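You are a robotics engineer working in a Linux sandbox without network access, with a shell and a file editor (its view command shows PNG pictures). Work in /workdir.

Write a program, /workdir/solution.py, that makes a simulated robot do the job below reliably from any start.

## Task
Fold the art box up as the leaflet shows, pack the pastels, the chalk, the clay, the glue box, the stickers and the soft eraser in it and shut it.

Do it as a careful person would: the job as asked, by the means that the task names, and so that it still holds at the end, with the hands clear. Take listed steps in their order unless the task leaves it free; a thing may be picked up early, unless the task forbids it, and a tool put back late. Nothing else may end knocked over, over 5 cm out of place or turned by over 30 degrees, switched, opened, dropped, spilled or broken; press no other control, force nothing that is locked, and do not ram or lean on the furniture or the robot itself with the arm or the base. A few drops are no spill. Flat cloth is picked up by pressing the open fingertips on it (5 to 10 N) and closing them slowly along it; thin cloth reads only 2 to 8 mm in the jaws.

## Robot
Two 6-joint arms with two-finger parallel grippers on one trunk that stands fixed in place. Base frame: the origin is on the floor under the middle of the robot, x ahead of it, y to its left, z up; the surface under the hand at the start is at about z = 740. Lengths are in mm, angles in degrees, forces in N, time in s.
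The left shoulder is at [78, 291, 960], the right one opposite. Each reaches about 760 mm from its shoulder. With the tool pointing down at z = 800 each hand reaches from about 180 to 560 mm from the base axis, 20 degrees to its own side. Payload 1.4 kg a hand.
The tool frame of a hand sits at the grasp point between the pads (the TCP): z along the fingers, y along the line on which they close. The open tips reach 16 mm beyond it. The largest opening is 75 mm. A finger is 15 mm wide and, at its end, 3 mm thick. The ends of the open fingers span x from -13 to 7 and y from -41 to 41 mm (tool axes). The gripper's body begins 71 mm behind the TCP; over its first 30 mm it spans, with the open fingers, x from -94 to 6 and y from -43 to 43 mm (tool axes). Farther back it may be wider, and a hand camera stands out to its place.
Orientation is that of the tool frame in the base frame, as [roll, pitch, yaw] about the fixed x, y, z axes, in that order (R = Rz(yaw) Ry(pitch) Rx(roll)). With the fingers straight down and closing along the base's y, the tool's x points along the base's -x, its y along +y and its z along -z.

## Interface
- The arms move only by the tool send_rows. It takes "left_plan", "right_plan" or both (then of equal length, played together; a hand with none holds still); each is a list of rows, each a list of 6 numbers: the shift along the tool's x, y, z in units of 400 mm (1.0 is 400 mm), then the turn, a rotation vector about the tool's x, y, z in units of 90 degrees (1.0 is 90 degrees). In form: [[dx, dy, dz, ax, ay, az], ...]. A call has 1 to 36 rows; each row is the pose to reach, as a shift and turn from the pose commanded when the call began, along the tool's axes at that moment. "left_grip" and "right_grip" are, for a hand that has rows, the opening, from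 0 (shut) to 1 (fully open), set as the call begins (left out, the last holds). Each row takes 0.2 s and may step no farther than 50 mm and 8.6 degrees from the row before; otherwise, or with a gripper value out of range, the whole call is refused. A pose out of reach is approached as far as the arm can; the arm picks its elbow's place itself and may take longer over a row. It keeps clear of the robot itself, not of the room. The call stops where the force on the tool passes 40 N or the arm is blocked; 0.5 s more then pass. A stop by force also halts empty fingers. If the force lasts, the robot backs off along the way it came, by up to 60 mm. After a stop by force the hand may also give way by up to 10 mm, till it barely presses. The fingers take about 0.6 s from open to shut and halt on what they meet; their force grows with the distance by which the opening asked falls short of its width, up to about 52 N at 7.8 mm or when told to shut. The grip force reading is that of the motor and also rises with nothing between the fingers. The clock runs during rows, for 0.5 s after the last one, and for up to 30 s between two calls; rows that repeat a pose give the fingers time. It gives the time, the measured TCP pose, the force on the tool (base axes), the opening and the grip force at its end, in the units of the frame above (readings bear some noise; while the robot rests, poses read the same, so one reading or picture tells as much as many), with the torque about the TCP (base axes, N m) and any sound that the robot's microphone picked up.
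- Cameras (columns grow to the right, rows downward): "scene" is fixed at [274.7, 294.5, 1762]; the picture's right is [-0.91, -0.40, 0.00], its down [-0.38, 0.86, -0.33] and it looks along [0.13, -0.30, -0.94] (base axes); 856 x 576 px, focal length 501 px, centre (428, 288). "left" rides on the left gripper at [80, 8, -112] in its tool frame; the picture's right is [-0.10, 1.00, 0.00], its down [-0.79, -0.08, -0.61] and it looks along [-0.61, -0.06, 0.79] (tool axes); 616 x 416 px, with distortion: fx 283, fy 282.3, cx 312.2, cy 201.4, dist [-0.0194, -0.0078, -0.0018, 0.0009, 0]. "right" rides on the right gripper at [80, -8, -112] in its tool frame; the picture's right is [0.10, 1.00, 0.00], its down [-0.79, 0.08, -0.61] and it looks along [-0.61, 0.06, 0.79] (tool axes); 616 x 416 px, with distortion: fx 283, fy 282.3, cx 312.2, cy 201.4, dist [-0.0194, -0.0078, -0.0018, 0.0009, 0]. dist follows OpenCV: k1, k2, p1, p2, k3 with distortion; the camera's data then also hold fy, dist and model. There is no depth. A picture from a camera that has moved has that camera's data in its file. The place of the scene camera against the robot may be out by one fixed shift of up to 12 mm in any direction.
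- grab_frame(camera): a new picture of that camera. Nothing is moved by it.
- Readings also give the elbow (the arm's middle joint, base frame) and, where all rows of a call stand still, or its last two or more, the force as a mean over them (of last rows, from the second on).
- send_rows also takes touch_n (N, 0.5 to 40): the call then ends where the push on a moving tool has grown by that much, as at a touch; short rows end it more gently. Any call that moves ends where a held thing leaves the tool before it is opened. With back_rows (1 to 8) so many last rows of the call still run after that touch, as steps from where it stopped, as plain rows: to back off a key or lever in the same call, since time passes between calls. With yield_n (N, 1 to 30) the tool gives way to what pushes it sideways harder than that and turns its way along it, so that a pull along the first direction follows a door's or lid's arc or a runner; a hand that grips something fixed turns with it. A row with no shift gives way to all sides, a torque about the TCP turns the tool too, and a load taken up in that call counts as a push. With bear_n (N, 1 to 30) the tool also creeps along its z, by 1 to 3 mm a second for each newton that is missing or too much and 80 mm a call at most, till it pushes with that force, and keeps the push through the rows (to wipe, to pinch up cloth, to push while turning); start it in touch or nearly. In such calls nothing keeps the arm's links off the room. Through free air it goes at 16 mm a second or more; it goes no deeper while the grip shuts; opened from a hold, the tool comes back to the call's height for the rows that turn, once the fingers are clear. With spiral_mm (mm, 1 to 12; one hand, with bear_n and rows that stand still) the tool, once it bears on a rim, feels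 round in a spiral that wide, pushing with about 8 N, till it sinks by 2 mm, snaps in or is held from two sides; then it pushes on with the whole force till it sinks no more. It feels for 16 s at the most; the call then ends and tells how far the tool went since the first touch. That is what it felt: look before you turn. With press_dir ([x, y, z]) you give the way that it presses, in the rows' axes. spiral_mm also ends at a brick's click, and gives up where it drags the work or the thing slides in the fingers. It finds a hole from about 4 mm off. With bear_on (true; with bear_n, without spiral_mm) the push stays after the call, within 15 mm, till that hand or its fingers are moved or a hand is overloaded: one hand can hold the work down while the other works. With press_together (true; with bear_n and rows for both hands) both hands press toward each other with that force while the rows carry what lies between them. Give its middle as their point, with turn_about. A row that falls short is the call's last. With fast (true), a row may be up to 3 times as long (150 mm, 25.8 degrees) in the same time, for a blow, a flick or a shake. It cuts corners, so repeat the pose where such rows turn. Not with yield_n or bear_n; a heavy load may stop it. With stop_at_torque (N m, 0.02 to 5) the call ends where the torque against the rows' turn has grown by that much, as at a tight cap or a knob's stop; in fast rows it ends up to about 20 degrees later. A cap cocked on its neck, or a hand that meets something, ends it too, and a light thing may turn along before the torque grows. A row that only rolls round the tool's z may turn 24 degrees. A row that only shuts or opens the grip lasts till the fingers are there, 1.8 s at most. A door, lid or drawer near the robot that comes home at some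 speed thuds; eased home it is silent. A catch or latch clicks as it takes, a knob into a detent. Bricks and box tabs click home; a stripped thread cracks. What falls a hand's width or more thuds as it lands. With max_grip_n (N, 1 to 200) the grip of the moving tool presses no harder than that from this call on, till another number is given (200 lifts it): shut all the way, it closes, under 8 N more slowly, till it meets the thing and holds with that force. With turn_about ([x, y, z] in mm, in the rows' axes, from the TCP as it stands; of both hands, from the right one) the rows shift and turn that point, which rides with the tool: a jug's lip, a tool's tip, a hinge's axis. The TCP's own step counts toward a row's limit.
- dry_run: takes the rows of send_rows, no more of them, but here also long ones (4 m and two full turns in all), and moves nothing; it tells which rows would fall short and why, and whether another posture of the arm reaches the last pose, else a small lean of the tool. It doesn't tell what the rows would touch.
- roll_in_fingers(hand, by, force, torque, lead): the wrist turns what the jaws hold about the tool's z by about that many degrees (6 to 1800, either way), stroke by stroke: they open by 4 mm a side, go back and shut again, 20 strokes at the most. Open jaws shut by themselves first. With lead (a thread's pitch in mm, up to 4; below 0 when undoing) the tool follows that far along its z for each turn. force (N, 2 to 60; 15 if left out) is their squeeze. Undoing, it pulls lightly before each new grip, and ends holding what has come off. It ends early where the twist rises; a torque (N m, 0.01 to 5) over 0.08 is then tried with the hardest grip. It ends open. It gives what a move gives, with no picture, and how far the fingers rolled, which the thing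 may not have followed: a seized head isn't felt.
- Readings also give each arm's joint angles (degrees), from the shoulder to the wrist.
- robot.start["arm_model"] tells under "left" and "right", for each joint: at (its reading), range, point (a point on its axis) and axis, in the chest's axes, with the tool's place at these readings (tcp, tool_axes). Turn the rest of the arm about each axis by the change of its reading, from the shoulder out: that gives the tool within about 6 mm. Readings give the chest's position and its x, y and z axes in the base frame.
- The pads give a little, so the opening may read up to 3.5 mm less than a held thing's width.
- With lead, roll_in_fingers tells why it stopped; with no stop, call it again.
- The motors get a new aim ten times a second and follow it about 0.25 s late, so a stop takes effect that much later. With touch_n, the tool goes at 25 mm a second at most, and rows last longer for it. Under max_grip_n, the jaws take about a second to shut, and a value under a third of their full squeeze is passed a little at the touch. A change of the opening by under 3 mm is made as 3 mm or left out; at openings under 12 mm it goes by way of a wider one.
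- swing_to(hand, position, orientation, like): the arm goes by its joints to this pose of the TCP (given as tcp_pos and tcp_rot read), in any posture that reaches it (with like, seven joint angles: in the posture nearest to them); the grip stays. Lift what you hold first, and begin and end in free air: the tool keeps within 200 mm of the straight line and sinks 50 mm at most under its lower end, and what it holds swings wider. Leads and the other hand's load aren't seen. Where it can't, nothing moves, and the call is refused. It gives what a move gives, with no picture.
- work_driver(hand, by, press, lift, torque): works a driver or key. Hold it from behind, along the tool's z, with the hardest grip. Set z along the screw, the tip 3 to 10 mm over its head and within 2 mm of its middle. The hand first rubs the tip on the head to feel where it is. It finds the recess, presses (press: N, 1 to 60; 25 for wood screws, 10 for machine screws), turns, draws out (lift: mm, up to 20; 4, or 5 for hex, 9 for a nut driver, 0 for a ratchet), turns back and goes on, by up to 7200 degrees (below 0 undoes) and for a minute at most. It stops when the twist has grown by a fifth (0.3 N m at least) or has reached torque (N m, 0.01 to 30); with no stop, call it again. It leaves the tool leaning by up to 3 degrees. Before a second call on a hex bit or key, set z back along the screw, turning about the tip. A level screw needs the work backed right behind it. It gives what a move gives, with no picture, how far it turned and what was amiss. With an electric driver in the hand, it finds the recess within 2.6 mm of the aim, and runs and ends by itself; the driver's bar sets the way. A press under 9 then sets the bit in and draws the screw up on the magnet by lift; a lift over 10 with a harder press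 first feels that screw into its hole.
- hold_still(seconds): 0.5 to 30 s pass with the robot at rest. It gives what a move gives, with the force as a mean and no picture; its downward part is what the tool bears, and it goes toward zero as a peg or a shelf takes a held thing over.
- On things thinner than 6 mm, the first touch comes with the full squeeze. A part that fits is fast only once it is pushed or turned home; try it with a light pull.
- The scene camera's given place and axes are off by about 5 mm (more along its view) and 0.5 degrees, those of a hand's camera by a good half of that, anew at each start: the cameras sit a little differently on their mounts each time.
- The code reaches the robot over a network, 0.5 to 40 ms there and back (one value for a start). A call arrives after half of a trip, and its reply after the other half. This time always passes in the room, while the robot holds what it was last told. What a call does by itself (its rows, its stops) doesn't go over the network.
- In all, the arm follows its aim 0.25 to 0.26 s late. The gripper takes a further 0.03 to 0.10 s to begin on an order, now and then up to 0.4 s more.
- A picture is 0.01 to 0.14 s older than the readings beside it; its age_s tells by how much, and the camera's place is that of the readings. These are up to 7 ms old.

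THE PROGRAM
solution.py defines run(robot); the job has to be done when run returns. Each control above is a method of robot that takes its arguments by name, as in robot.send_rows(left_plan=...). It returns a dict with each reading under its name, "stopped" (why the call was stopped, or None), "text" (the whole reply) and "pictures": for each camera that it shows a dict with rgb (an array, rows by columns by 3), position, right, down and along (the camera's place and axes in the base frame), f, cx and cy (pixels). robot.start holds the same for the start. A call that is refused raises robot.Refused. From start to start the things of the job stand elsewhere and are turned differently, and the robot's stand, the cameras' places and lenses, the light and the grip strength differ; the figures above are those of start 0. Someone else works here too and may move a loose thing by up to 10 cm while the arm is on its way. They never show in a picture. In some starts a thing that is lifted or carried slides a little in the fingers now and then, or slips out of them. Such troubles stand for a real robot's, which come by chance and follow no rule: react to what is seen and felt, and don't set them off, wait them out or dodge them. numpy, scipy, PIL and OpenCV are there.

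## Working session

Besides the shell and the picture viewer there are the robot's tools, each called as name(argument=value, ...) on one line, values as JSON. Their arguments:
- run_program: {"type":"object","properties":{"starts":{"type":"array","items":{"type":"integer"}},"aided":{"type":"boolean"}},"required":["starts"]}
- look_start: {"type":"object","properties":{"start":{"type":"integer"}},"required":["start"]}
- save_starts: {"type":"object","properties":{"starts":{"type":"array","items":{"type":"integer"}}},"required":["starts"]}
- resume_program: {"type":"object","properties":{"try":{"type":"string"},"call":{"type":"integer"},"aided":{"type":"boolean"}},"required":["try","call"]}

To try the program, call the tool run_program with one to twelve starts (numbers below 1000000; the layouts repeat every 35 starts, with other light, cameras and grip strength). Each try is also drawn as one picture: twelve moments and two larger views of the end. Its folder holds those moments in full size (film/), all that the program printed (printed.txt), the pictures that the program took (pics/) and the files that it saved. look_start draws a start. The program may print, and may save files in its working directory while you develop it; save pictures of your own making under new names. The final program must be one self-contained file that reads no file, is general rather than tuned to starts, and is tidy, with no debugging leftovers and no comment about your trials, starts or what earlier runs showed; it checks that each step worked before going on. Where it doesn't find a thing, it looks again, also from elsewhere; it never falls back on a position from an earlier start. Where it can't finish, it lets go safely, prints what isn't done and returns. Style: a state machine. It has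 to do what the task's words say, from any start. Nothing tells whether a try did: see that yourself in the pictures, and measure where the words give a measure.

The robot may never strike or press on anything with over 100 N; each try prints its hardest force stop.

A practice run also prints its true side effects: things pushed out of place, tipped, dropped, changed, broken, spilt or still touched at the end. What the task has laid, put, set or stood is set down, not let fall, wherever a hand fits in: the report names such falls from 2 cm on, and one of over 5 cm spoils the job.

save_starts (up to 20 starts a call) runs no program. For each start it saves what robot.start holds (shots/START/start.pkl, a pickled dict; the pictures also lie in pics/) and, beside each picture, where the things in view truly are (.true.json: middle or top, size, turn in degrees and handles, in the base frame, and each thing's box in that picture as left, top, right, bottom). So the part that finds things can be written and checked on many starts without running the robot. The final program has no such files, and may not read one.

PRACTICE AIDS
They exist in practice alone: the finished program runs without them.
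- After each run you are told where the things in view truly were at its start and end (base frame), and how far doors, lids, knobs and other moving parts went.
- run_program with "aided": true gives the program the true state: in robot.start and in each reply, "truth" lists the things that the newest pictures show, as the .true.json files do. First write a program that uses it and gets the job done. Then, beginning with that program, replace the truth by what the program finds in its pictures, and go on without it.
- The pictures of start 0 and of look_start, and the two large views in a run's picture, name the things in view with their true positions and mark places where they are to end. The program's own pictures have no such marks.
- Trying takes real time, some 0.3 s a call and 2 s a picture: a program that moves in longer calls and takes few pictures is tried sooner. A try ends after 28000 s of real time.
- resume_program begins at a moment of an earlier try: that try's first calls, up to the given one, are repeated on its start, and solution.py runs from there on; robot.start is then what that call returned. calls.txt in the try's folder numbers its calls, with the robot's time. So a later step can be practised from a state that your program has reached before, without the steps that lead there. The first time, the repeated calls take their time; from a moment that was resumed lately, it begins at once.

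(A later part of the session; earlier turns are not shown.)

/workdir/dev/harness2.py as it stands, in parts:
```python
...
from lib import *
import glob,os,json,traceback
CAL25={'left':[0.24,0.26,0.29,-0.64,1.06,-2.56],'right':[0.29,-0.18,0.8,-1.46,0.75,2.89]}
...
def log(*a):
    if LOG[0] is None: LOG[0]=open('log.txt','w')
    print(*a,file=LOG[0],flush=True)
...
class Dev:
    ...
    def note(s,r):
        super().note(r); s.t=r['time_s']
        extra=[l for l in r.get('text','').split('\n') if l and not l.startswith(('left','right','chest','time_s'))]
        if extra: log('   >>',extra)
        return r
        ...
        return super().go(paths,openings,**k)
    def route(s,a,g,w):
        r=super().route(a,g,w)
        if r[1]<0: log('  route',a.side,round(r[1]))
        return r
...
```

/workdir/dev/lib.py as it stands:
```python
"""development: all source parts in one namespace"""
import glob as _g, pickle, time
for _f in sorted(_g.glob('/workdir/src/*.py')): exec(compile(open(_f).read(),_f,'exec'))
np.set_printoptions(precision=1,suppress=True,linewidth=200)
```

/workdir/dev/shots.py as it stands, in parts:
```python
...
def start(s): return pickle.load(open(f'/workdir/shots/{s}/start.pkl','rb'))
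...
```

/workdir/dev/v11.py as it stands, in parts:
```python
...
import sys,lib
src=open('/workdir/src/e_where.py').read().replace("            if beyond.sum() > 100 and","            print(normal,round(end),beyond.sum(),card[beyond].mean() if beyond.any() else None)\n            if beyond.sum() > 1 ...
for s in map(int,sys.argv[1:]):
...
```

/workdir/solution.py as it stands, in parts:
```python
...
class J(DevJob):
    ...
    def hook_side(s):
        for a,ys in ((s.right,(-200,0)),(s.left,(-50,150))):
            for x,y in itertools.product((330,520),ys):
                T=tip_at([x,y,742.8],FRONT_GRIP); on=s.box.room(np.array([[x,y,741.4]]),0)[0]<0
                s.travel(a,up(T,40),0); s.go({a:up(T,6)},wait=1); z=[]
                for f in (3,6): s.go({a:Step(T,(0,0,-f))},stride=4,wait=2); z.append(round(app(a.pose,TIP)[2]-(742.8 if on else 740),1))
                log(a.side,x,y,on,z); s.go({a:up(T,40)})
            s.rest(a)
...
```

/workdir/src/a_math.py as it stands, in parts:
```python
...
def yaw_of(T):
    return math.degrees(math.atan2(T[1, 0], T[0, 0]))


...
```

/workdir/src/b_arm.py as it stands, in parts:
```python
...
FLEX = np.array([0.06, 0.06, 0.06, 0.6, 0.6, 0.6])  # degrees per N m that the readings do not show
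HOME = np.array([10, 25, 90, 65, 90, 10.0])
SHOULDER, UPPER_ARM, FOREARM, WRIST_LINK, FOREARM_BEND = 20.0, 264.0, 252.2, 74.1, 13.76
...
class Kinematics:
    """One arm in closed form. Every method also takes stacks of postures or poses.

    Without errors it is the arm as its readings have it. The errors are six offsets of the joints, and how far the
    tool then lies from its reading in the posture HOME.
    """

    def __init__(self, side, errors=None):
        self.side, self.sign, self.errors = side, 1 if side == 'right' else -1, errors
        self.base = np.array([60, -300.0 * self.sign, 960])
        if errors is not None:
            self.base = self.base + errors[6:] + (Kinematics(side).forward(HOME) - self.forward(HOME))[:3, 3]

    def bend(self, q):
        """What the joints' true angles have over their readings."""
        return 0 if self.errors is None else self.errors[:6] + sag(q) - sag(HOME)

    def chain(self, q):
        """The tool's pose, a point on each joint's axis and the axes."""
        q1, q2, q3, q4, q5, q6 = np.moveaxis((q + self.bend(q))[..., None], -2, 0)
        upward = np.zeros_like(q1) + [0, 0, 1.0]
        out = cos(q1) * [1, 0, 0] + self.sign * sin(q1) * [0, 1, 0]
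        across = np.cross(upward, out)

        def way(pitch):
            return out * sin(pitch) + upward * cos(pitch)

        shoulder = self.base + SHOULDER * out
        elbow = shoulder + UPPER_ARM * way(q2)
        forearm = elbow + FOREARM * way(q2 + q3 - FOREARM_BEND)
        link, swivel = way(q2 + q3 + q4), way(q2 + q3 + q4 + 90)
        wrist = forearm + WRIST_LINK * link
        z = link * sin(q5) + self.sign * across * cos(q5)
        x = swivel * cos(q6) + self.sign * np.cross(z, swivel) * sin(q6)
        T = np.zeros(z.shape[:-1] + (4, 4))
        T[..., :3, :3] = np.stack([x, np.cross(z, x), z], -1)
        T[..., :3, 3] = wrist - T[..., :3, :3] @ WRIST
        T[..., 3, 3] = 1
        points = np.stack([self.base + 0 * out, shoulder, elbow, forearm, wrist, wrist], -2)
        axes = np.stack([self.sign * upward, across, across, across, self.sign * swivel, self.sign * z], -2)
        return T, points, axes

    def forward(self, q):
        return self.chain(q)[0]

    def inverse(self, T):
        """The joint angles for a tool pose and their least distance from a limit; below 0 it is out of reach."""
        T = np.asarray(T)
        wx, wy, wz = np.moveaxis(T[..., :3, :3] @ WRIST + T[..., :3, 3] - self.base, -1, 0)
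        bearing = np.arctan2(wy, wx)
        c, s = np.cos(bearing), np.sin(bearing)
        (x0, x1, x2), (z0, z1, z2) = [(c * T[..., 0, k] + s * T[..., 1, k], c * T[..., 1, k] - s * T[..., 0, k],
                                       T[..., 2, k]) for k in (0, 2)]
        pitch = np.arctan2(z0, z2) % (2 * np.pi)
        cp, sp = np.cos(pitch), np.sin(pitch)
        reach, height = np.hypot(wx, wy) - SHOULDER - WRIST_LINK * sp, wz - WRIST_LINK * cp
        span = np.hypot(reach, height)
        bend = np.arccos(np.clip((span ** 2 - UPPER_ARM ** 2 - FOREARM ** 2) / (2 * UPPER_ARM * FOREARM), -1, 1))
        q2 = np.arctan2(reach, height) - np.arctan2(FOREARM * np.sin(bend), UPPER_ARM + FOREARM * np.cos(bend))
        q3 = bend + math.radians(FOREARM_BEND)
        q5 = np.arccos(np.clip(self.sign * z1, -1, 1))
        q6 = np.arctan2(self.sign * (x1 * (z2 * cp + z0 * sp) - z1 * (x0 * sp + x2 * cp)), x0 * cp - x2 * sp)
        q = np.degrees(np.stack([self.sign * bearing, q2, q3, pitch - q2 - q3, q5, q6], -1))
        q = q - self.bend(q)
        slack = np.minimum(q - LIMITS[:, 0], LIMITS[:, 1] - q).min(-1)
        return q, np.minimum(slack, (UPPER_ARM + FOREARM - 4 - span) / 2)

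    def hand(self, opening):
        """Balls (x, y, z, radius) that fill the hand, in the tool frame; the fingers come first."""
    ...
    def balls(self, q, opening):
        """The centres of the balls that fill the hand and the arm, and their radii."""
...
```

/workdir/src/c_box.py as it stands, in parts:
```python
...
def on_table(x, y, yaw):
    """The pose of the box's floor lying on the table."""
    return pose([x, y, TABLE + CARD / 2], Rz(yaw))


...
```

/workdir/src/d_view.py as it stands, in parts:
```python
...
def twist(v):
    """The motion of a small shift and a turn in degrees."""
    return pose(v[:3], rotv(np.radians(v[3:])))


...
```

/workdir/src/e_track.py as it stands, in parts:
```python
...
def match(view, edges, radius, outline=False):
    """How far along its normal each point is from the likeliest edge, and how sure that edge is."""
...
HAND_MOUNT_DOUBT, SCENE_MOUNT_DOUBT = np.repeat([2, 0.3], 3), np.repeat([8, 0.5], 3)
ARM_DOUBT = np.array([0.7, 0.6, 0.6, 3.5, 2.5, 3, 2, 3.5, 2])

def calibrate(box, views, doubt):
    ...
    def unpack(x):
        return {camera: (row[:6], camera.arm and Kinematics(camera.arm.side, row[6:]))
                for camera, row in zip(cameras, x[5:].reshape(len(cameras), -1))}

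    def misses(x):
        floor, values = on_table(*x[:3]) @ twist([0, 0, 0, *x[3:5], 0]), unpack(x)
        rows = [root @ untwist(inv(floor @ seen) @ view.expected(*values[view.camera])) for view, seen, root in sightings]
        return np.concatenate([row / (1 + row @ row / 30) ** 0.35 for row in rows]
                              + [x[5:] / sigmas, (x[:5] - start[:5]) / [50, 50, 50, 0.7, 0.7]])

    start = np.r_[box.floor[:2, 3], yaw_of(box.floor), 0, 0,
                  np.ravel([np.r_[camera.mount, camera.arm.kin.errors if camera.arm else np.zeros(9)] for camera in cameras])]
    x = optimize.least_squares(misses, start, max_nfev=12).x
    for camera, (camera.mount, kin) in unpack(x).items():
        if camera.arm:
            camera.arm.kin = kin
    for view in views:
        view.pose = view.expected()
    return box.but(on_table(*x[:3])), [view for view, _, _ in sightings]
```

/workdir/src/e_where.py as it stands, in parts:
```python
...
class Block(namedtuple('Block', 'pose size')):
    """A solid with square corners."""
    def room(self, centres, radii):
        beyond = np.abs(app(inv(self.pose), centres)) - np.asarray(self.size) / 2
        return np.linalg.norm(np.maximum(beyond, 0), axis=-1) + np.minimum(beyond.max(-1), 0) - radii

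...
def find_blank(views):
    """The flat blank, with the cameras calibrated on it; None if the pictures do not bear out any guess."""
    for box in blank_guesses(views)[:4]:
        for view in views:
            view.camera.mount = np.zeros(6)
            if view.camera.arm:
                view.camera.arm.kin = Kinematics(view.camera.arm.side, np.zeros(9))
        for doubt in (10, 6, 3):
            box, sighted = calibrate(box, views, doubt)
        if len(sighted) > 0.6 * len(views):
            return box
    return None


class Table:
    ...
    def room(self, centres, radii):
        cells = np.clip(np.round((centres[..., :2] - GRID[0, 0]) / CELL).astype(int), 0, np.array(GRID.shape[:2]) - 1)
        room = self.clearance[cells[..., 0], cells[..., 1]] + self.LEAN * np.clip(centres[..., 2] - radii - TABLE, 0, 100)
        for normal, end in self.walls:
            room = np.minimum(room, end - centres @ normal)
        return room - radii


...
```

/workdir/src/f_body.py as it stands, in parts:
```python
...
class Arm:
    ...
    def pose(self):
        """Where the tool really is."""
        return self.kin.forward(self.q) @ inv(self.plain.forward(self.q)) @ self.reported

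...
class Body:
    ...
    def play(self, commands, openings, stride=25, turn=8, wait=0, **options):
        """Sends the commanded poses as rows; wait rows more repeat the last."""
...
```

run_program(starts=[2,1], aided=true)

```text
start 2: the program ran to its end; ended at 142 s after 83 calls; force stops 0; side effects: none; picture: runs/041_start2/film.png
truly, at the start (base frame, mm): art box middle [399.0, -88.0, 741.0], turned 6.0 degrees; pastels middle [450.0, 363.0, 748.0], turned -93.0 degrees; art box inside top [399.0, -86.0, 743.0], turned 6.0 degrees; chalk middle [532.0, 271.0, 750.0], turned -74.0 degrees; clay middle [630.0, 369.0, 749.0], turned -69.0 degrees; glue box middle [565.0, -395.0, 750.0], turned -17.0 degrees; stickers middle [347.0, -390.0, 750.0], turned 85.0 degrees; soft eraser middle [431.0, -406.0, 748.0], turned -134.0 degrees; art box left side middle [272.0, -102.0, 741.0], turned to 0.0 degrees (shut 90.0, open 0.0); art box left front ear middle [284.0, -214.0, 741.0], turned to -0.0 degrees (shut 90.0, open 0.0); art box front wall middle [411.0, -200.0, 741.0], turned to -0.0 degrees (shut 90.0, open 0.0); art box wall top middle [415.0, -230.0, 741.0], turned to -0.0 degrees (shut 90.0, open 0.0); art box left back ear middle [259.0, 10.0, 741.0], turned to 0.0 degrees (shut 90.0, open 0.0); art box inner wall middle [418.0, -259.0, 741.0], turned to -0.0 degrees (shut 90.0, open 0.0); art box back wall middle [387.0, 25.0, 741.0], turned to -0.0 degrees (shut 90.0, open 0.0); art box lid flap middle [363.0, 235.0, 741.0], turned to 0.0 degrees (shut 90.0, open 0.0)
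truly, at the end (base frame, mm): art box middle [399.0, -88.0, 741.0], turned 6.0 degrees; pastels middle [450.0, 363.0, 748.0], turned -93.0 degrees; art box inside top [399.0, -86.0, 743.0], turned 6.0 degrees; chalk middle [532.0, 271.0, 750.0], turned -74.0 degrees; clay middle [630.0, 369.0, 749.0], turned -69.0 degrees; glue box middle [565.0, -395.0, 750.0], turned -17.0 degrees; stickers middle [347.0, -390.0, 750.0], turned 85.0 degrees; soft eraser middle [431.0, -406.0, 748.0], turned -134.0 degrees; art box right back ear middle [514.0, 38.0, 741.0], turned to 0.0 degrees (shut 90.0, open 0.0); art box right side middle [526.0, -74.0, 741.0], turned to 0.0 degrees (shut 90.0, open 0.0); art box back wall middle [387.0, 25.0, 741.0], turned to -0.0 degrees (shut 90.0, open 0.0); art box right lid wing middle [491.0, 148.0, 741.0], turned to 0.0 degrees (shut 90.0, open 0.0); art box lid flap middle [363.0, 235.0, 741.0], turned to 0.0 degrees (shut 90.0, open 0.0); art box lid middle [375.0, 132.0, 741.0], turned to 0.0 degrees (shut 90.0, open 0.0); art box right front ear middle [539.0, -186.0, 741.0], turned to -0.0 degrees (shut 90.0, open 0.0); art kit leaflet middle [776.0, -39.0, 873.0], turned -86.0 degrees
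truly, parts that move: art box left side turns from 90 (shut) to 0 (open) degrees: 0 at the start, 0 to 0 on the way, 0 at the end; art box left front ear turns from 90 (shut) to 0 (open) degrees: -0 at the start, -0 to -0 on the way, -0 at the end; art box front wall turns from 90 (shut) to 0 (open) degrees: -0 at the start, -0 to -0 on the way, -0 at the end; art box wall top turns from 90 (shut) to 0 (open) degrees: -0 at the start, -0 to -0 on the way, -0 at the end; art box left back ear turns from 90 (shut) to 0 (open) degrees: 0 at the start, 0 to 0 on the way, 0 at the end; art box inner wall turns from 90 (shut) to 0 (open) degrees: -0 at the start, -0 to -0 on the way, -0 at the end; art box back wall turns from 90 (shut) to 0 (open) degrees: -0 at the start, -0 to -0 on the way, -0 at the end; art box lid flap turns from 90 (shut) to 0 (open) degrees: 0 at the start, 0 to 0 on the way, 0 at the end

start 1: the program ran to its end; ended at 146 s after 83 calls; force stops 0; side effects: none; picture: runs/041_start1/film.png
truly, at the start (base frame, mm): art box middle [451.0, -93.0, 741.0], turned -18.0 degrees; pastels middle [402.0, 380.0, 748.0], turned -176.0 degrees; art box inside top [452.0, -92.0, 743.0], turned -18.0 degrees; chalk middle [520.0, 353.0, 750.0], turned -43.0 degrees; clay middle [404.0, 477.0, 749.0], turned 125.0 degrees; glue box middle [311.0, -371.0, 750.0], turned -176.0 degrees; stickers middle [406.0, -365.0, 750.0], turned 68.0 degrees; soft eraser middle [561.0, -368.0, 748.0], turned -144.0 degrees; art box left front ear middle [294.0, -160.0, 741.0], turned to -0.0 degrees (shut 90.0, open 0.0); art box left side middle [329.0, -53.0, 741.0], turned to 0.0 degrees (shut 90.0, open 0.0); art box front wall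 middle [416.0, -201.0, 741.0], turned to -0.0 degrees (shut 90.0, open 0.0); art box wall top middle [406.0, -229.0, 741.0], turned to -0.0 degrees (shut 90.0, open 0.0); art box inner wall middle [397.0, -257.0, 741.0], turned to -0.0 degrees (shut 90.0, open 0.0); art box left back ear middle [365.0, 54.0, 741.0], turned to 0.0 degrees (shut 90.0, open 0.0); art box back wall middle [486.0, 14.0, 741.0], turned to -0.0 degrees (shut 90.0, open 0.0); art box right front ear middle [537.0, -240.0, 741.0], turned to -0.0 degrees (shut 90.0, open 0.0)
truly, at the end (base frame, mm): art box middle [451.0, -93.0, 742.0], turned -18.0 degrees; pastels middle [402.0, 380.0, 748.0], turned -176.0 degrees; art box inside top [452.0, -92.0, 743.0], turned -18.0 degrees; chalk middle [520.0, 353.0, 750.0], turned -43.0 degrees; clay middle [404.0, 477.0, 749.0], turned 125.0 degrees; glue box middle [311.0, -371.0, 750.0], turned -176.0 degrees; stickers middle [406.0, -365.0, 750.0], turned 68.0 degrees; soft eraser middle [561.0, -368.0, 748.0], turned -144.0 degrees; art box right front ear middle [537.0, -240.0, 742.0], turned to 0.0 degrees (shut 90.0, open 0.0); art box right side middle [573.0, -133.0, 742.0], turned to 0.0 degrees (shut 90.0, open 0.0); art box front wall middle [416.0, -201.0, 742.0], turned to 0.0 degrees (shut 90.0, open 0.0); art box wall top middle [406.0, -229.0, 742.0], turned to -0.0 degrees (shut 90.0, open 0.0); art box inner wall middle [397.0, -257.0, 742.0], turned to 0.0 degrees (shut 90.0, open 0.0); art box right back ear middle [608.0, -26.0, 742.0], turned to 0.0 degrees (shut 90.0, open 0.0); art box back wall middle [486.0, 14.0, 742.0], turned to -0.0 degrees (shut 90.0, open 0.0); art box left front ear middle [294.0, -160.0, 742.0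], turned to 0.0 degrees (shut 90.0, open 0.0)
truly, parts that move: art box left front ear turns from 90 (shut) to 0 (open) degrees: -0 at the start, -0 to -0 on the way, 0 at the end; art box left side turns from 90 (shut) to 0 (open) degrees: 0 at the start, 0 to 0 on the way, -0 at the end; art box front wall turns from 90 (shut) to 0 (open) degrees: -0 at the start, -0 to -0 on the way, 0 at the end; art box wall top turns from 90 (shut) to 0 (open) degrees: -0 at the start, -0 to -0 on the way, -0 at the end; art box inner wall turns from 90 (shut) to 0 (open) degrees: -0 at the start, -0 to -0 on the way, 0 at the end; art box left back ear turns from 90 (shut) to 0 (open) degrees: 0 at the start, 0 to 0 on the way, 0 at the end; art box back wall turns from 90 (shut) to 0 (open) degrees: -0 at the start, -0 to -0 on the way, -0 at the end; art box right front ear turns from 90 (shut) to 0 (open) degrees: -0 at the start, -0 to -0 on the way, 0 at the end
```

```bash
cd /workdir; for d in runs/041*; do echo $d; cat $d/log.txt; done
```

```text
runs/041_start1
walls [(array([ 0., -1.,  0.]), np.float64(472.0))]
walls [(array([ 0., -1.,  0.]), np.float64(472.0))]
  route left -4
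  route right -10
  route right -10
blank [448.7 -88.3] -18.2 err [-2.3  4.7] -0.2 offsets [ 0.5  0.3  0.2 -3.4  1.4 -0.7 -0.2  1.   1. ] [ 0.   0.2  0.5  4.9 -0.4 -0.7 -0.3  0.   0.6]
things [('past', (-3, 7, 0, 17)), ('glue', (-1, 5, 0, 20)), ('stic', (-2, 5, 0, 20)), ('chal', (-3, 6, 2, 21)), ('clay', (-3, 6, 0, 18)), ('soft', (-3, 7, -1, 16))]
table [255.7 -90. ] 0.5 [(array([ 0., -1.,  0.]), np.float64(475.54463668244875))]
== hook_side at call 65, 118 s, cpu 33.2
right 330 -200 True [np.float64(2.3), np.float64(1.9)]
right 330 0 True [np.float64(3.3), np.float64(2.6)]
right 520 -200 True [np.float64(-1.0), np.float64(-1.8)]
                                  ~~~~~~~~~~~~~~~~^^
  File "solution.py", line 9, in hook_side
    s.travel(a,up(T,40),0); s.go({a:up(T,6)},wait=1); z=[]
    ~~~~~~~~^^^^^^^^^^^^^^
  File "/workdir/src/f_body.py", line 169, in travel
    way, spare = self.route(arm, goal, max(arm.opening, opening or 0))
                 ~~~~~~~~~~^^^^^^^^^^^^^^^^^^^^^^^^^^^^^^^^^^^^^^^^^^^
  File "/workdir/dev/harness2.py", line 59, in route
    r=super().route(a,g,w)
  File "/workdir/src/f_body.py", line 139, in route
    raise Trouble(f'a pose is out of reach of the {arm.name} arm')
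lib.Trouble: a pose is out of reach of the right arm

runs/041_start2
walls [(array([ 0., -1.,  0.]), np.float64(524.0))]
walls [(array([ 0., -1.,  0.]), np.float64(524.0))]
  route right -2
  route right -2
blank [396.5 -87.3] 6.4 err [-2.5  0.7] 0.4 offsets [ 0.2  0.5 -0.4 -0.9  1.7  0.4 -0.5 -1.  -1.9] [-0.   0.3  0.2  0.1 -0.4  0.2  0.1  2.1 -0.7]
things [('past', (-3, 1, -1, 17)), ('glue', (-3, 2, -1, 20)), ('stic', (-2, 0, 0, 20)), ('chal', (-3, 2, -3, 21)), ('clay', False), ('soft', (-2, 1, 3, 16))]
table [253.5 -87.3] 0.0 [(array([ 0., -1.,  0.]), np.float64(524.0))]
== hook_side at call 65, 116 s, cpu 29.6
right 330 -200 True [np.float64(130.0), np.float64(125.8)]
right 330 0 True [np.float64(152.3), np.float64(143.0)]
right 520 -200 True [np.float64(156.3), np.float64(142.9)]
                                  ~~~~~~~~~~~~~~~~^^
  File "solution.py", line 9, in hook_side
    s.travel(a,up(T,40),0); s.go({a:up(T,6)},wait=1); z=[]
    ~~~~~~~~^^^^^^^^^^^^^^
  File "/workdir/src/f_body.py", line 169, in travel
    way, spare = self.route(arm, goal, max(arm.opening, opening or 0))
                 ~~~~~~~~~~^^^^^^^^^^^^^^^^^^^^^^^^^^^^^^^^^^^^^^^^^^^
  File "/workdir/dev/harness2.py", line 59, in route
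    r=super().route(a,g,w)
  File "/workdir/src/f_body.py", line 139, in route
    raise Trouble(f'a pose is out of reach of the {arm.name} arm')
lib.Trouble: a pose is out of reach of the right arm
```

```bash
cd /workdir; python3 - <<'E'
p='src/b_arm.py'; s=open(p).read()
a=s.index('    Without errors it is'); b=s.index('    def bend(')
s=s[:a]+'''    Without errors it is the arm as its readings have it. The errors are six offsets of the joints, how far the tool
    then lies from its reading in the posture HOME, and how the whole arm leans about x and y.
    """

    def __init__(self, side, errors=None):
        self.side, self.sign, self.errors = side, 1 if side == 'right' else -1, errors
        self.base, self.stand = np.array([60, -300.0 * self.sign, 960]), np.eye(4)
        if errors is not None:
            read, bent = Kinematics(side).forward(HOME)[:3, 3], self.forward(HOME)[:3, 3]
            self.stand = pose(read + errors[6:9], Rx(errors[9]) @ Ry(errors[10] + LEAN)) @ pose(-bent)

'''+s[b:]
s=s.replace("        return T, points, axes\n","        return self.stand @ T, app(self.stand, points), axes @ self.stand[:3, :3].T\n")
s=s.replace("        T = np.asarray(T)\n","        T = inv(self.stand) @ T\n")
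s=s.replace("HOME = np.array([10, 25, 90, 65, 90, 10.0])","HOME, LEAN = np.array([10, 25, 90, 65, 90, 10.0]), -0.7")
open(p,'w').write(s)
p='src/e_track.py'; s=open(p).read()
s=s.replace("2, 3.5, 2])","2, 3.5, 2, 0.3, 0.4])")
s=s.replace("x[5:].reshape","x[3:].reshape").replace("on_table(*x[:3]) @ twist([0, 0, 0, *x[3:5], 0]), unpack(x)","on_table(*x[:3]), unpack(x)")
s=s.replace('''        return np.concatenate([row / (1 + row @ row / 30) ** 0.35 for row in rows]
                              + [x[5:] / sigmas, (x[:5] - start[:5]) / [50, 50, 50, 0.7, 0.7]])
''','''        return np.concatenate([row / (1 + row @ row / 30) ** 0.35 for row in rows] + [x[3:] / sigmas, (x[:3] - start[:3]) / 50])
''').replace("yaw_of(box.floor), 0, 0,\n","yaw_of(box.floor),\n").replace("np.zeros(9))","0 * ARM_DOUBT)")
open(p,'w').write(s)
for p in ('src/e_where.py','src/f_body.py'):
    s=open(p).read().replace("np.zeros(9))","0 * ARM_DOUBT)"); open(p,'w').write(s)
p='dev/harness2.py'; s=open(p).read()
s=s.replace("not l.startswith(('left','right','chest','time_s'))]","not re.match(r'(left|right)_[a-z_ ]+: |chest|time_s|(left|right) joints allow',l)]").replace("import glob,os,","import re,glob,os,")
s=s.replace("    def route(s,a,g,w):",'''    def play(s,commands,*a,**k):
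        super().play(commands,*a,**k)
        for arm in commands:
            g=gap(arm.command,arm.reported)
            if not s.mock and g[0]>15 and not s.touching(arm): log('  OFF',arm.side,g,'call',s.robot.n,arm.q,arm.plain.inverse(arm.command)[0])
    def touching(s,arm): return gap(arm.goal,arm.pose)[0]<12
    def route(s,a,g,w):''')
open(p,'w').write(s)
E
sed -i 's/itertools.product((330,520),ys)/itertools.product((330,480),ys)/' solution.py; cd dev; python3 v6.py 25 | cut -c1-250
```

```text
Traceback (most recent call last):
  File "/workdir/dev/v6.py", line 7, in <module>
    true=floor_from(T,None); t=time.time(); box=find_blank(A[:14])
                                                ~~~~~~~~~~^^^^^^^^
  File "/workdir/src/e_where.py", line 75, in find_blank
    box, sighted = calibrate(box, views, doubt)
                   ~~~~~~~~~^^^^^^^^^^^^^^^^^^^
  File "/workdir/src/e_track.py", line 194, in calibrate
    np.ravel([np.r_[camera.mount, camera.arm.kin.errors if camera.arm else np.zeros(9)] for camera in cameras])]
    ~~~~~~~~^^^^^^^^^^^^^^^^^^^^^^^^^^^^^^^^^^^^^^^^^^^^^^^^^^^^^^^^^^^^^^^^^^^^^^^^^^^^^^^^^^^^^^^^^^^^^^^^^^^
ValueError: setting an array element with a sequence. The requested array has an inhomogeneous shape after 1 dimensions. The detected shape was (3,) + inhomogeneous part.
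```

run_program(starts=[2], aided=true)

```text
start 2: the program ran to its end; ended at 22 s after 26 calls; force stops 0; side effects: none; picture: runs/042_start2/film.png
truly, at the start (base frame, mm): art box middle [399.0, -88.0, 741.0], turned 6.0 degrees; pastels middle [450.0, 363.0, 748.0], turned -93.0 degrees; art box inside top [399.0, -86.0, 743.0], turned 6.0 degrees; chalk middle [532.0, 271.0, 750.0], turned -74.0 degrees; clay middle [630.0, 369.0, 749.0], turned -69.0 degrees; glue box middle [565.0, -395.0, 750.0], turned -17.0 degrees; stickers middle [347.0, -390.0, 750.0], turned 85.0 degrees; soft eraser middle [431.0, -406.0, 748.0], turned -134.0 degrees; art box left side middle [272.0, -102.0, 741.0], turned to 0.0 degrees (shut 90.0, open 0.0); art box left front ear middle [284.0, -214.0, 741.0], turned to -0.0 degrees (shut 90.0, open 0.0); art box front wall middle [411.0, -200.0, 741.0], turned to -0.0 degrees (shut 90.0, open 0.0); art box wall top middle [415.0, -230.0, 741.0], turned to -0.0 degrees (shut 90.0, open 0.0); art box left back ear middle [259.0, 10.0, 741.0], turned to 0.0 degrees (shut 90.0, open 0.0); art box inner wall middle [418.0, -259.0, 741.0], turned to -0.0 degrees (shut 90.0, open 0.0); art box back wall middle [387.0, 25.0, 741.0], turned to -0.0 degrees (shut 90.0, open 0.0); art box lid flap middle [363.0, 235.0, 741.0], turned to 0.0 degrees (shut 90.0, open 0.0)
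truly, at the end (base frame, mm): art box middle [399.0, -88.0, 741.0], turned 6.0 degrees; pastels middle [450.0, 363.0, 748.0], turned -93.0 degrees; art box inside top [399.0, -86.0, 743.0], turned 6.0 degrees; chalk middle [532.0, 271.0, 750.0], turned -74.0 degrees; clay middle [630.0, 369.0, 749.0], turned -69.0 degrees; glue box middle [565.0, -395.0, 750.0], turned -17.0 degrees; stickers middle [347.0, -390.0, 750.0], turned 85.0 degrees; soft eraser middle [431.0, -406.0, 748.0], turned -134.0 degrees; art box lid flap middle [363.0, 235.0, 741.0], turned to 0.0 degrees (shut 90.0, open 0.0); art box left front ear middle [284.0, -214.0, 741.0], turned to -0.0 degrees (shut 90.0, open 0.0); art box inner wall middle [418.0, -259.0, 741.0], turned to -0.0 degrees (shut 90.0, open 0.0); art box wall top middle [415.0, -230.0, 741.0], turned to -0.0 degrees (shut 90.0, open 0.0); art box front wall middle [411.0, -200.0, 741.0], turned to -0.0 degrees (shut 90.0, open 0.0); art box lid middle [375.0, 132.0, 741.0], turned to 0.0 degrees (shut 90.0, open 0.0); art box left lid wing middle [257.0, 122.0, 741.0], turned to 0.0 degrees (shut 90.0, open 0.0); art box left side middle [272.0, -102.0, 741.0], turned to 0.0 degrees (shut 90.0, open 0.0)
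truly, parts that move: art box left side turns from 90 (shut) to 0 (open) degrees: 0 at the start, 0 to 0 on the way, 0 at the end; art box left front ear turns from 90 (shut) to 0 (open) degrees: -0 at the start, -0 to -0 on the way, -0 at the end; art box front wall turns from 90 (shut) to 0 (open) degrees: -0 at the start, -0 to -0 on the way, -0 at the end; art box wall top turns from 90 (shut) to 0 (open) degrees: -0 at the start, -0 to -0 on the way, -0 at the end; art box left back ear turns from 90 (shut) to 0 (open) degrees: 0 at the start, 0 to 0 on the way, 0 at the end; art box inner wall turns from 90 (shut) to 0 (open) degrees: -0 at the start, -0 to -0 on the way, -0 at the end; art box back wall turns from 90 (shut) to 0 (open) degrees: -0 at the start, -0 to -0 on the way, -0 at the end; art box lid flap turns from 90 (shut) to 0 (open) degrees: 0 at the start, 0 to 0 on the way, 0 at the end
```

```bash
cd /workdir; for d in runs/042*; do echo $d; cat $d/log.txt; done
```

```text
runs/042_start2
                                  ~~~~~~~~~~~~~~~~^^
  File "/workdir/dev/harness2.py", line 96, in survey
    r=super().survey()
  File "/workdir/src/i_survey.py", line 58, in survey
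    blank = find_blank(views)
  File "/workdir/src/e_where.py", line 75, in find_blank
    box, sighted = calibrate(box, views, doubt)
                   ~~~~~~~~~^^^^^^^^^^^^^^^^^^^
  File "/workdir/src/e_track.py", line 194, in calibrate
    np.ravel([np.r_[camera.mount, camera.arm.kin.errors if camera.arm else np.zeros(9)] for camera in cameras])]
    ~~~~~~~~^^^^^^^^^^^^^^^^^^^^^^^^^^^^^^^^^^^^^^^^^^^^^^^^^^^^^^^^^^^^^^^^^^^^^^^^^^^^^^^^^^^^^^^^^^^^^^^^^^^
    return asanyarray(a).ravel(order=order)
           ~~~~~~~~~~^^^
ValueError: setting an array element with a sequence. The requested array has an inhomogeneous shape after 1 dimensions. The detected shape was (3,) + inhomogeneous part.
```

```bash
cd /workdir; sed -i 's/else np.zeros(9)\]/else 0 * ARM_DOUBT]/' src/e_track.py; cd dev; python3 v6.py 25 | cut -c1-250
```

```text
25 round (array([-3.4, -0.4]), 0.1) [ 0.1  0.4 -0.  -0.1  0.5 -2.4  0.1 -0.2  0.6  0.1 -0.1] [ 0.2 -0.1 -0.  -0.7  0.2  2.7 -0.2 -0.1 -1.6 -0.1  0. ] [-1.9  6.8 17.5 -0.1  0.1 -0.2] 21
    [ 254.8 -111.9] 0.0 [(array([ 0., -1.,  0.]), np.float64(524.0))]
   29 30 (array([-1.9, -0.8]), 0.0) [ 0.2  0.7  0.3 -0.5  0.5 -2.4 -0.1  0.1  0.3 -0.  -0.4] [ 0.1 -0.1  0.3 -0.9  0.4  2.8 -0.1 -0.3 -1.5 -0.   0.1] [-2.6  5.5 18.1 -0.1  0.1 -0.1]
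   [('past', (-2, 0, -1, 17)), ('glue', (-1, -2, 0, 20)), ('stic', (-2, -1, 0, 20)), ('chal', (-2, -1, -6, 21)), ('clay', (-1, 0, 3, 18)), ('soft', (-2, 0, -1, 16))] 31
    [ 254.3 -112.3] 0.0 [(array([ 0., -1.,  0.]), np.float64(528.0))]
```

run_program(starts=[2], aided=true)

```text
start 2: the program ran to its end; ended at 135 s after 83 calls; force stops 0; side effects: none; picture: runs/043_start2/film.png
truly, at the start (base frame, mm): art box middle [399.0, -88.0, 741.0], turned 6.0 degrees; pastels middle [450.0, 363.0, 748.0], turned -93.0 degrees; art box inside top [399.0, -86.0, 743.0], turned 6.0 degrees; chalk middle [532.0, 271.0, 750.0], turned -74.0 degrees; clay middle [630.0, 369.0, 749.0], turned -69.0 degrees; glue box middle [565.0, -395.0, 750.0], turned -17.0 degrees; stickers middle [347.0, -390.0, 750.0], turned 85.0 degrees; soft eraser middle [431.0, -406.0, 748.0], turned -134.0 degrees; art box left side middle [272.0, -102.0, 741.0], turned to 0.0 degrees (shut 90.0, open 0.0); art box left front ear middle [284.0, -214.0, 741.0], turned to -0.0 degrees (shut 90.0, open 0.0); art box front wall middle [411.0, -200.0, 741.0], turned to -0.0 degrees (shut 90.0, open 0.0); art box wall top middle [415.0, -230.0, 741.0], turned to -0.0 degrees (shut 90.0, open 0.0); art box left back ear middle [259.0, 10.0, 741.0], turned to 0.0 degrees (shut 90.0, open 0.0); art box inner wall middle [418.0, -259.0, 741.0], turned to -0.0 degrees (shut 90.0, open 0.0); art box back wall middle [387.0, 25.0, 741.0], turned to -0.0 degrees (shut 90.0, open 0.0); art box lid flap middle [363.0, 235.0, 741.0], turned to 0.0 degrees (shut 90.0, open 0.0)
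truly, at the end (base frame, mm): art box middle [399.0, -88.0, 741.0], turned 6.0 degrees; pastels middle [450.0, 363.0, 748.0], turned -93.0 degrees; art box inside top [399.0, -86.0, 743.0], turned 6.0 degrees; chalk middle [532.0, 271.0, 750.0], turned -74.0 degrees; clay middle [630.0, 369.0, 749.0], turned -69.0 degrees; glue box middle [565.0, -395.0, 750.0], turned -17.0 degrees; stickers middle [347.0, -390.0, 750.0], turned 85.0 degrees; soft eraser middle [431.0, -406.0, 748.0], turned -134.0 degrees; art box inner wall middle [418.0, -259.0, 741.0], turned to -0.0 degrees (shut 90.0, open 0.0); art box wall top middle [415.0, -230.0, 741.0], turned to -0.0 degrees (shut 90.0, open 0.0); art box front wall middle [411.0, -200.0, 741.0], turned to -0.0 degrees (shut 90.0, open 0.0); art box left front ear middle [284.0, -214.0, 741.0], turned to -0.0 degrees (shut 90.0, open 0.0); art box right front ear middle [539.0, -186.0, 741.0], turned to -0.0 degrees (shut 90.0, open 0.0); art box lid flap middle [363.0, 235.0, 741.0], turned to 0.0 degrees (shut 90.0, open 0.0); art box left side middle [272.0, -102.0, 741.0], turned to 0.0 degrees (shut 90.0, open 0.0); art box right side middle [526.0, -74.0, 741.0], turned to 0.0 degrees (shut 90.0, open 0.0)
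truly, parts that move: art box left side turns from 90 (shut) to 0 (open) degrees: 0 at the start, 0 to 0 on the way, 0 at the end; art box left front ear turns from 90 (shut) to 0 (open) degrees: -0 at the start, -0 to -0 on the way, -0 at the end; art box front wall turns from 90 (shut) to 0 (open) degrees: -0 at the start, -0 to -0 on the way, -0 at the end; art box wall top turns from 90 (shut) to 0 (open) degrees: -0 at the start, -0 to -0 on the way, -0 at the end; art box left back ear turns from 90 (shut) to 0 (open) degrees: 0 at the start, 0 to 0 on the way, 0 at the end; art box inner wall turns from 90 (shut) to 0 (open) degrees: -0 at the start, -0 to -0 on the way, -0 at the end; art box back wall turns from 90 (shut) to 0 (open) degrees: -0 at the start, -0 to -0 on the way, -0 at the end; art box lid flap turns from 90 (shut) to 0 (open) degrees: 0 at the start, 0 to 0 on the way, 0 at the end
```

```bash
cd /workdir; for d in runs/043*; do echo $d; cat $d/log.txt; done
```

```text
runs/043_start2
walls [(array([ 0., -1.,  0.]), np.float64(530.0993038139377))]
   >> ["right hand out of reach, approached as far as the arm can: row 11 (row 11: the arm would meet the robot's body; short by 6.0 mm and 9.0 degrees)"]
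  OFF right [42.6 91.3] call 33 [ -1.1 -31.2 145.1  49.7  74.7 -22.4] [ -3.5 -43.  149.8  51.9  78.8  67.7]
   >> ["right hand out of reach, approached as far as the arm can: row 1 (row 1: the arm would meet the robot's body; short by 8.0 mm and 1.0 degrees)"]
  OFF right [380.5  73.6] call 35 [ -1.1 -31.2 145.1  49.7  74.7 -22.4] [ 45.   33.5  82.7  43.8 105.   94.1]
   >> ['right hand out of reach, approached as far as the arm can: row 11 (row 11: joint 4 at its end (1 is at the shoulder); short by 9.0 mm and 1.0 degrees)']
  OFF right [240.7  72.5] call 37 [ -9.8  36.7  41.1  87.   97.3 -81.7] [-0.1  9.6 98.6 72.1 90.5 -0.3]
walls [(array([ 0., -1.,  0.]), np.float64(530.0993038139377))]
   >> ['right hand out of reach, approached as far as the arm can: row 2 (row 2: joint 4 at its end (1 is at the shoulder); short by 11.0 mm and 3.0 degrees)']
  OFF right [151.6  91.5] call 50 [ -8.4  38.3  38.6  87.1  96.4 -75.7] [-5.5 22.5 79.9 68.1 93.8 18.9]
   >> ['right hand out of reach, approached as far as the arm can: row 10 (row 10: joint 6 at its end (1 is at the shoulder); short by 4.0 mm and 1.0 degrees)']
  OFF right [230.1  90.2] call 55 [  -7.8    1.9   95.7   72.3  101.4 -117.6] [14.9 33.3 64.  77.6 89.7 -5.3]
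  route right -2
   >> ['right hand out of reach, approached as far as the arm can: row 2 (row 2: joint 6 at its end (1 is at the shoulder); short by 19.0 mm and 2.0 degrees)']
  OFF right [159.8 178.2] call 60 [  -8.5    1.9   93.7   74.5  100.8 -117.7] [-19.9  -0.1 110.5  76.4  83.   49.4]
  route right -2
   >> ['right hand out of reach, approached as far as the arm can: row 1 (row 1: joint 6 at its end (1 is at the shoulder); short by 6.0 mm and 7.0 degrees)']
  OFF right [113.2  68.4] call 65 [  -8.5    1.9   93.7   74.5  100.9 -117.7] [  2.2  30.5  71.7  86.   96.5 -37.6]
blank [398.5 -87.6] 6.4 err [-0.5  0.4] 0.4 offsets [ 0.3  0.4 -0.3 -0.9  1.7  0.5 -0.4 -1.1 -2.3 -0.   0.1] [ 0.1  0.4  0.   0.4 -0.4  0.3  0.2  2.1 -0.1 -0.  -0.3]
things [('past', (0, 1, -1, 17)), ('glue', (1, 1, -1, 20)), ('stic', (1, 0, 0, 20)), ('chal', (1, 1, 1, 21)), ('clay', False), ('soft', (0, 0, 1, 16))]
table [257.5 -87.6] 0.0 [(array([ 0., -1.,  0.]), np.float64(528.0))]
== hook_side at call 65, 109 s, cpu 36.1
  OFF right [262.   68.9] call 69 [-26.2  -6.5 140.   41.2  90.4 -95.1] [ 17.6  25.6 117.8  36.8  90.1  17.3]
  OFF right [262.7  68.9] call 70 [-26.3  -0.8 144.   31.3  90.4 -95.2] [ 17.6  30.8 119.7  29.7  90.1  17.3]
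  OFF right [261.   68.5] call 71 [-26.3   1.5 145.   27.9  90.2 -95. ] [ 17.6  32.4 120.3  27.7  90.3  17.3]
  OFF right [260.7  68.5] call 72 [-26.5   2.1 145.6  26.3  90.2 -95.1] [ 17.6  33.  120.6  26.9  90.6  17.3]
right 330 -200 True [np.float64(56.2), np.float64(52.5)]
  OFF right [259.9  68.5] call 73 [-26.1  -6.9 141.1  40.4  90.2 -94.7] [ 17.6  25.6 117.8  36.8  90.1  17.3]
   >> ["right hand out of reach, approached as far as the arm can: row 4 (row 4: the arm would meet the robot's body; short by 6.0 mm and 0.0 degrees)"]
  OFF right [427.3  68.5] call 74 [-22.1 -31.1 156.6  49.   90.3 -90.6] [43.7 44.5 84.8 50.4 89.7 43.4]
   >> ["right hand out of reach, approached as far as the arm can: row 1 (row 1: the arm would meet the robot's body; short by 17.0 mm and 0.0 degrees)"]
  OFF right [433.2  68.4] call 75 [-22.2 -31.2 157.   49.   90.3 -90.6] [43.8 48.2 86.7 44.8 89.7 43.5]
   >> ["right hand out of reach, approached as far as the arm can: row 3 (row 3: the arm would meet the robot's body; short by 5.0 mm and 0.0 degrees)"]
  OFF right [430.5  68.4] call 76 [-22.  -30.6 158.1  46.9  90.2 -90.5] [43.8 49.8 87.4 43.3 90.3 43.5]
  OFF right [428.   68.2] call 77 [-21.9 -29.1 159.3  43.1  90.6 -90.3] [43.8 50.7 87.8 42.7 90.9 43.5]
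right 330 0 True [np.float64(87.8), np.float64(81.4)]
  OFF right [432.5  68.3] call 78 [-21.  -35.8 149.3  61.9  90.6 -89.5] [43.7 44.5 84.8 50.4 89.7 43.4]
  OFF right [179.3  68.2] call 79 [  3.7  18.3  99.6  57.5  92.3 -64.7] [12.1 53.9 67.8 58.2 90.2 11.8]
  OFF right [179.1  68.4] call 80 [  3.6  21.1 103.7  50.6  92.3 -64.9] [12.1 57.  70.1 52.8 90.2 11.8]
  OFF right [180.4  68.4] call 81 [  3.3  22.4 105.4  47.3  93.  -65.2] [12.1 58.6 70.8 51.1 90.4 11.8]
  OFF right [181.1  68.3] call 82 [  2.9  23.4 106.2  45.5  93.3 -65.6] [12.1 59.6 71.2 50.3 90.5 11.8]
right 480 -200 True [np.float64(105.7), np.float64(97.0)]
  OFF right [178.6  68.5] call 83 [  3.4  18.8 100.   57.   92.5 -65.2] [12.1 53.9 67.8 58.2 90.2 11.8]
                                  ~~~~~~~~~~~~~~~~^^
  File "solution.py", line 9, in hook_side
    s.travel(a,up(T,40),0); s.go({a:up(T,6)},wait=1); z=[]
    ~~~~~~~~^^^^^^^^^^^^^^
  File "/workdir/src/f_body.py", line 169, in travel
    way, spare = self.route(arm, goal, max(arm.opening, opening or 0))
                 ~~~~~~~~~~^^^^^^^^^^^^^^^^^^^^^^^^^^^^^^^^^^^^^^^^^^^
  File "/workdir/dev/harness2.py", line 65, in route
    r=super().route(a,g,w)
  File "/workdir/src/f_body.py", line 139, in route
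    raise Trouble(f'a pose is out of reach of the {arm.name} arm')
lib.Trouble: a pose is out of reach of the right arm
```

```bash
cd /workdir/dev; python3 - <<'E'
from lib import *
k=Kinematics('right')
for q in ([-1.1,-31.2,145.1,49.7,74.7,-22.4],[-22.1,-31.1,156.6,49,90.3,-90.6],[-22,-30.6,158.1,46.9,90.2,-90.5],[-21.9,-29.1,159.3,43.1,90.6,-90.3],[-21,-35.8,149.3,61.9,90.6,-89.5]):
    q=np.array(q); c,r=k.balls(q,75 if q[0]>-5 else 0); n=len(k.hand(75)); T,P,A=k.chain(q)
    tr=Block(pose(TRUNK.mean(0)),TRUNK[1]-TRUNK[0]).room(c,r); i=tr.argmin()
    d=np.hypot(np.linalg.norm(c[:n,:2]-k.base[:2],axis=1),np.maximum(c[:n,2]-990,0))-r[:n]; j=d.argmin()
    ua=np.linspace(P[1],P[2],12); e=np.linalg.norm(c[:n,None]-ua,axis=-1).min(1)-r[:n]
    print(T[:3,3],'trunk',i,c[i],tr[i].round(),'base',j,c[j],d[j].round(),'upper',e.argmin(),e.min().round(),'elbow',P[2])
E
grep -n "dry_run" *.py | head; grep -rn "meet the robot" --include=*.txt /workdir/runs -l | head
```

```text
[ 220.3 -275.4  900.8] trunk 17 [ 201.9 -238.   905.7] 45.0 base 40 [ 123.4 -339.7  974.8] 56.0 upper 40 41.0 elbow [ -56.7 -297.8 1185.8]
[ 174.1 -394.8  853.7] trunk 23 [ 163.1 -387.1  884.6] -2.0 base 33 [ 158.8 -341.   934.6] 87.0 upper 33 71.0 elbow [ -47.8 -256.2 1186.1]
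[ 173.3 -394.   846.7] trunk 26 [ 158.8 -379.4  895.1] -8.0 base 33 [ 157.9 -340.2  927.6] 86.0 upper 33 72.0 elbow [ -46.1 -257.1 1187.2]
[ 178.  -396.9  840.2] trunk 26 [ 162.8 -381.6  888.2] -6.0 base 33 [ 161.5 -342.   920.1] 90.0 upper 37 75.0 elbow [ -40.6 -259.6 1190.7]
[ 167.7 -390.4  892.4] trunk 17 [ 163.2 -389.7  892. ] 4.0 base 33 [ 153.8 -336.8  973.6] 81.0 upper 33 62.0 elbow [ -65.5 -251.8 1174.1]
/workdir/runs/043_start2/log.txt
```

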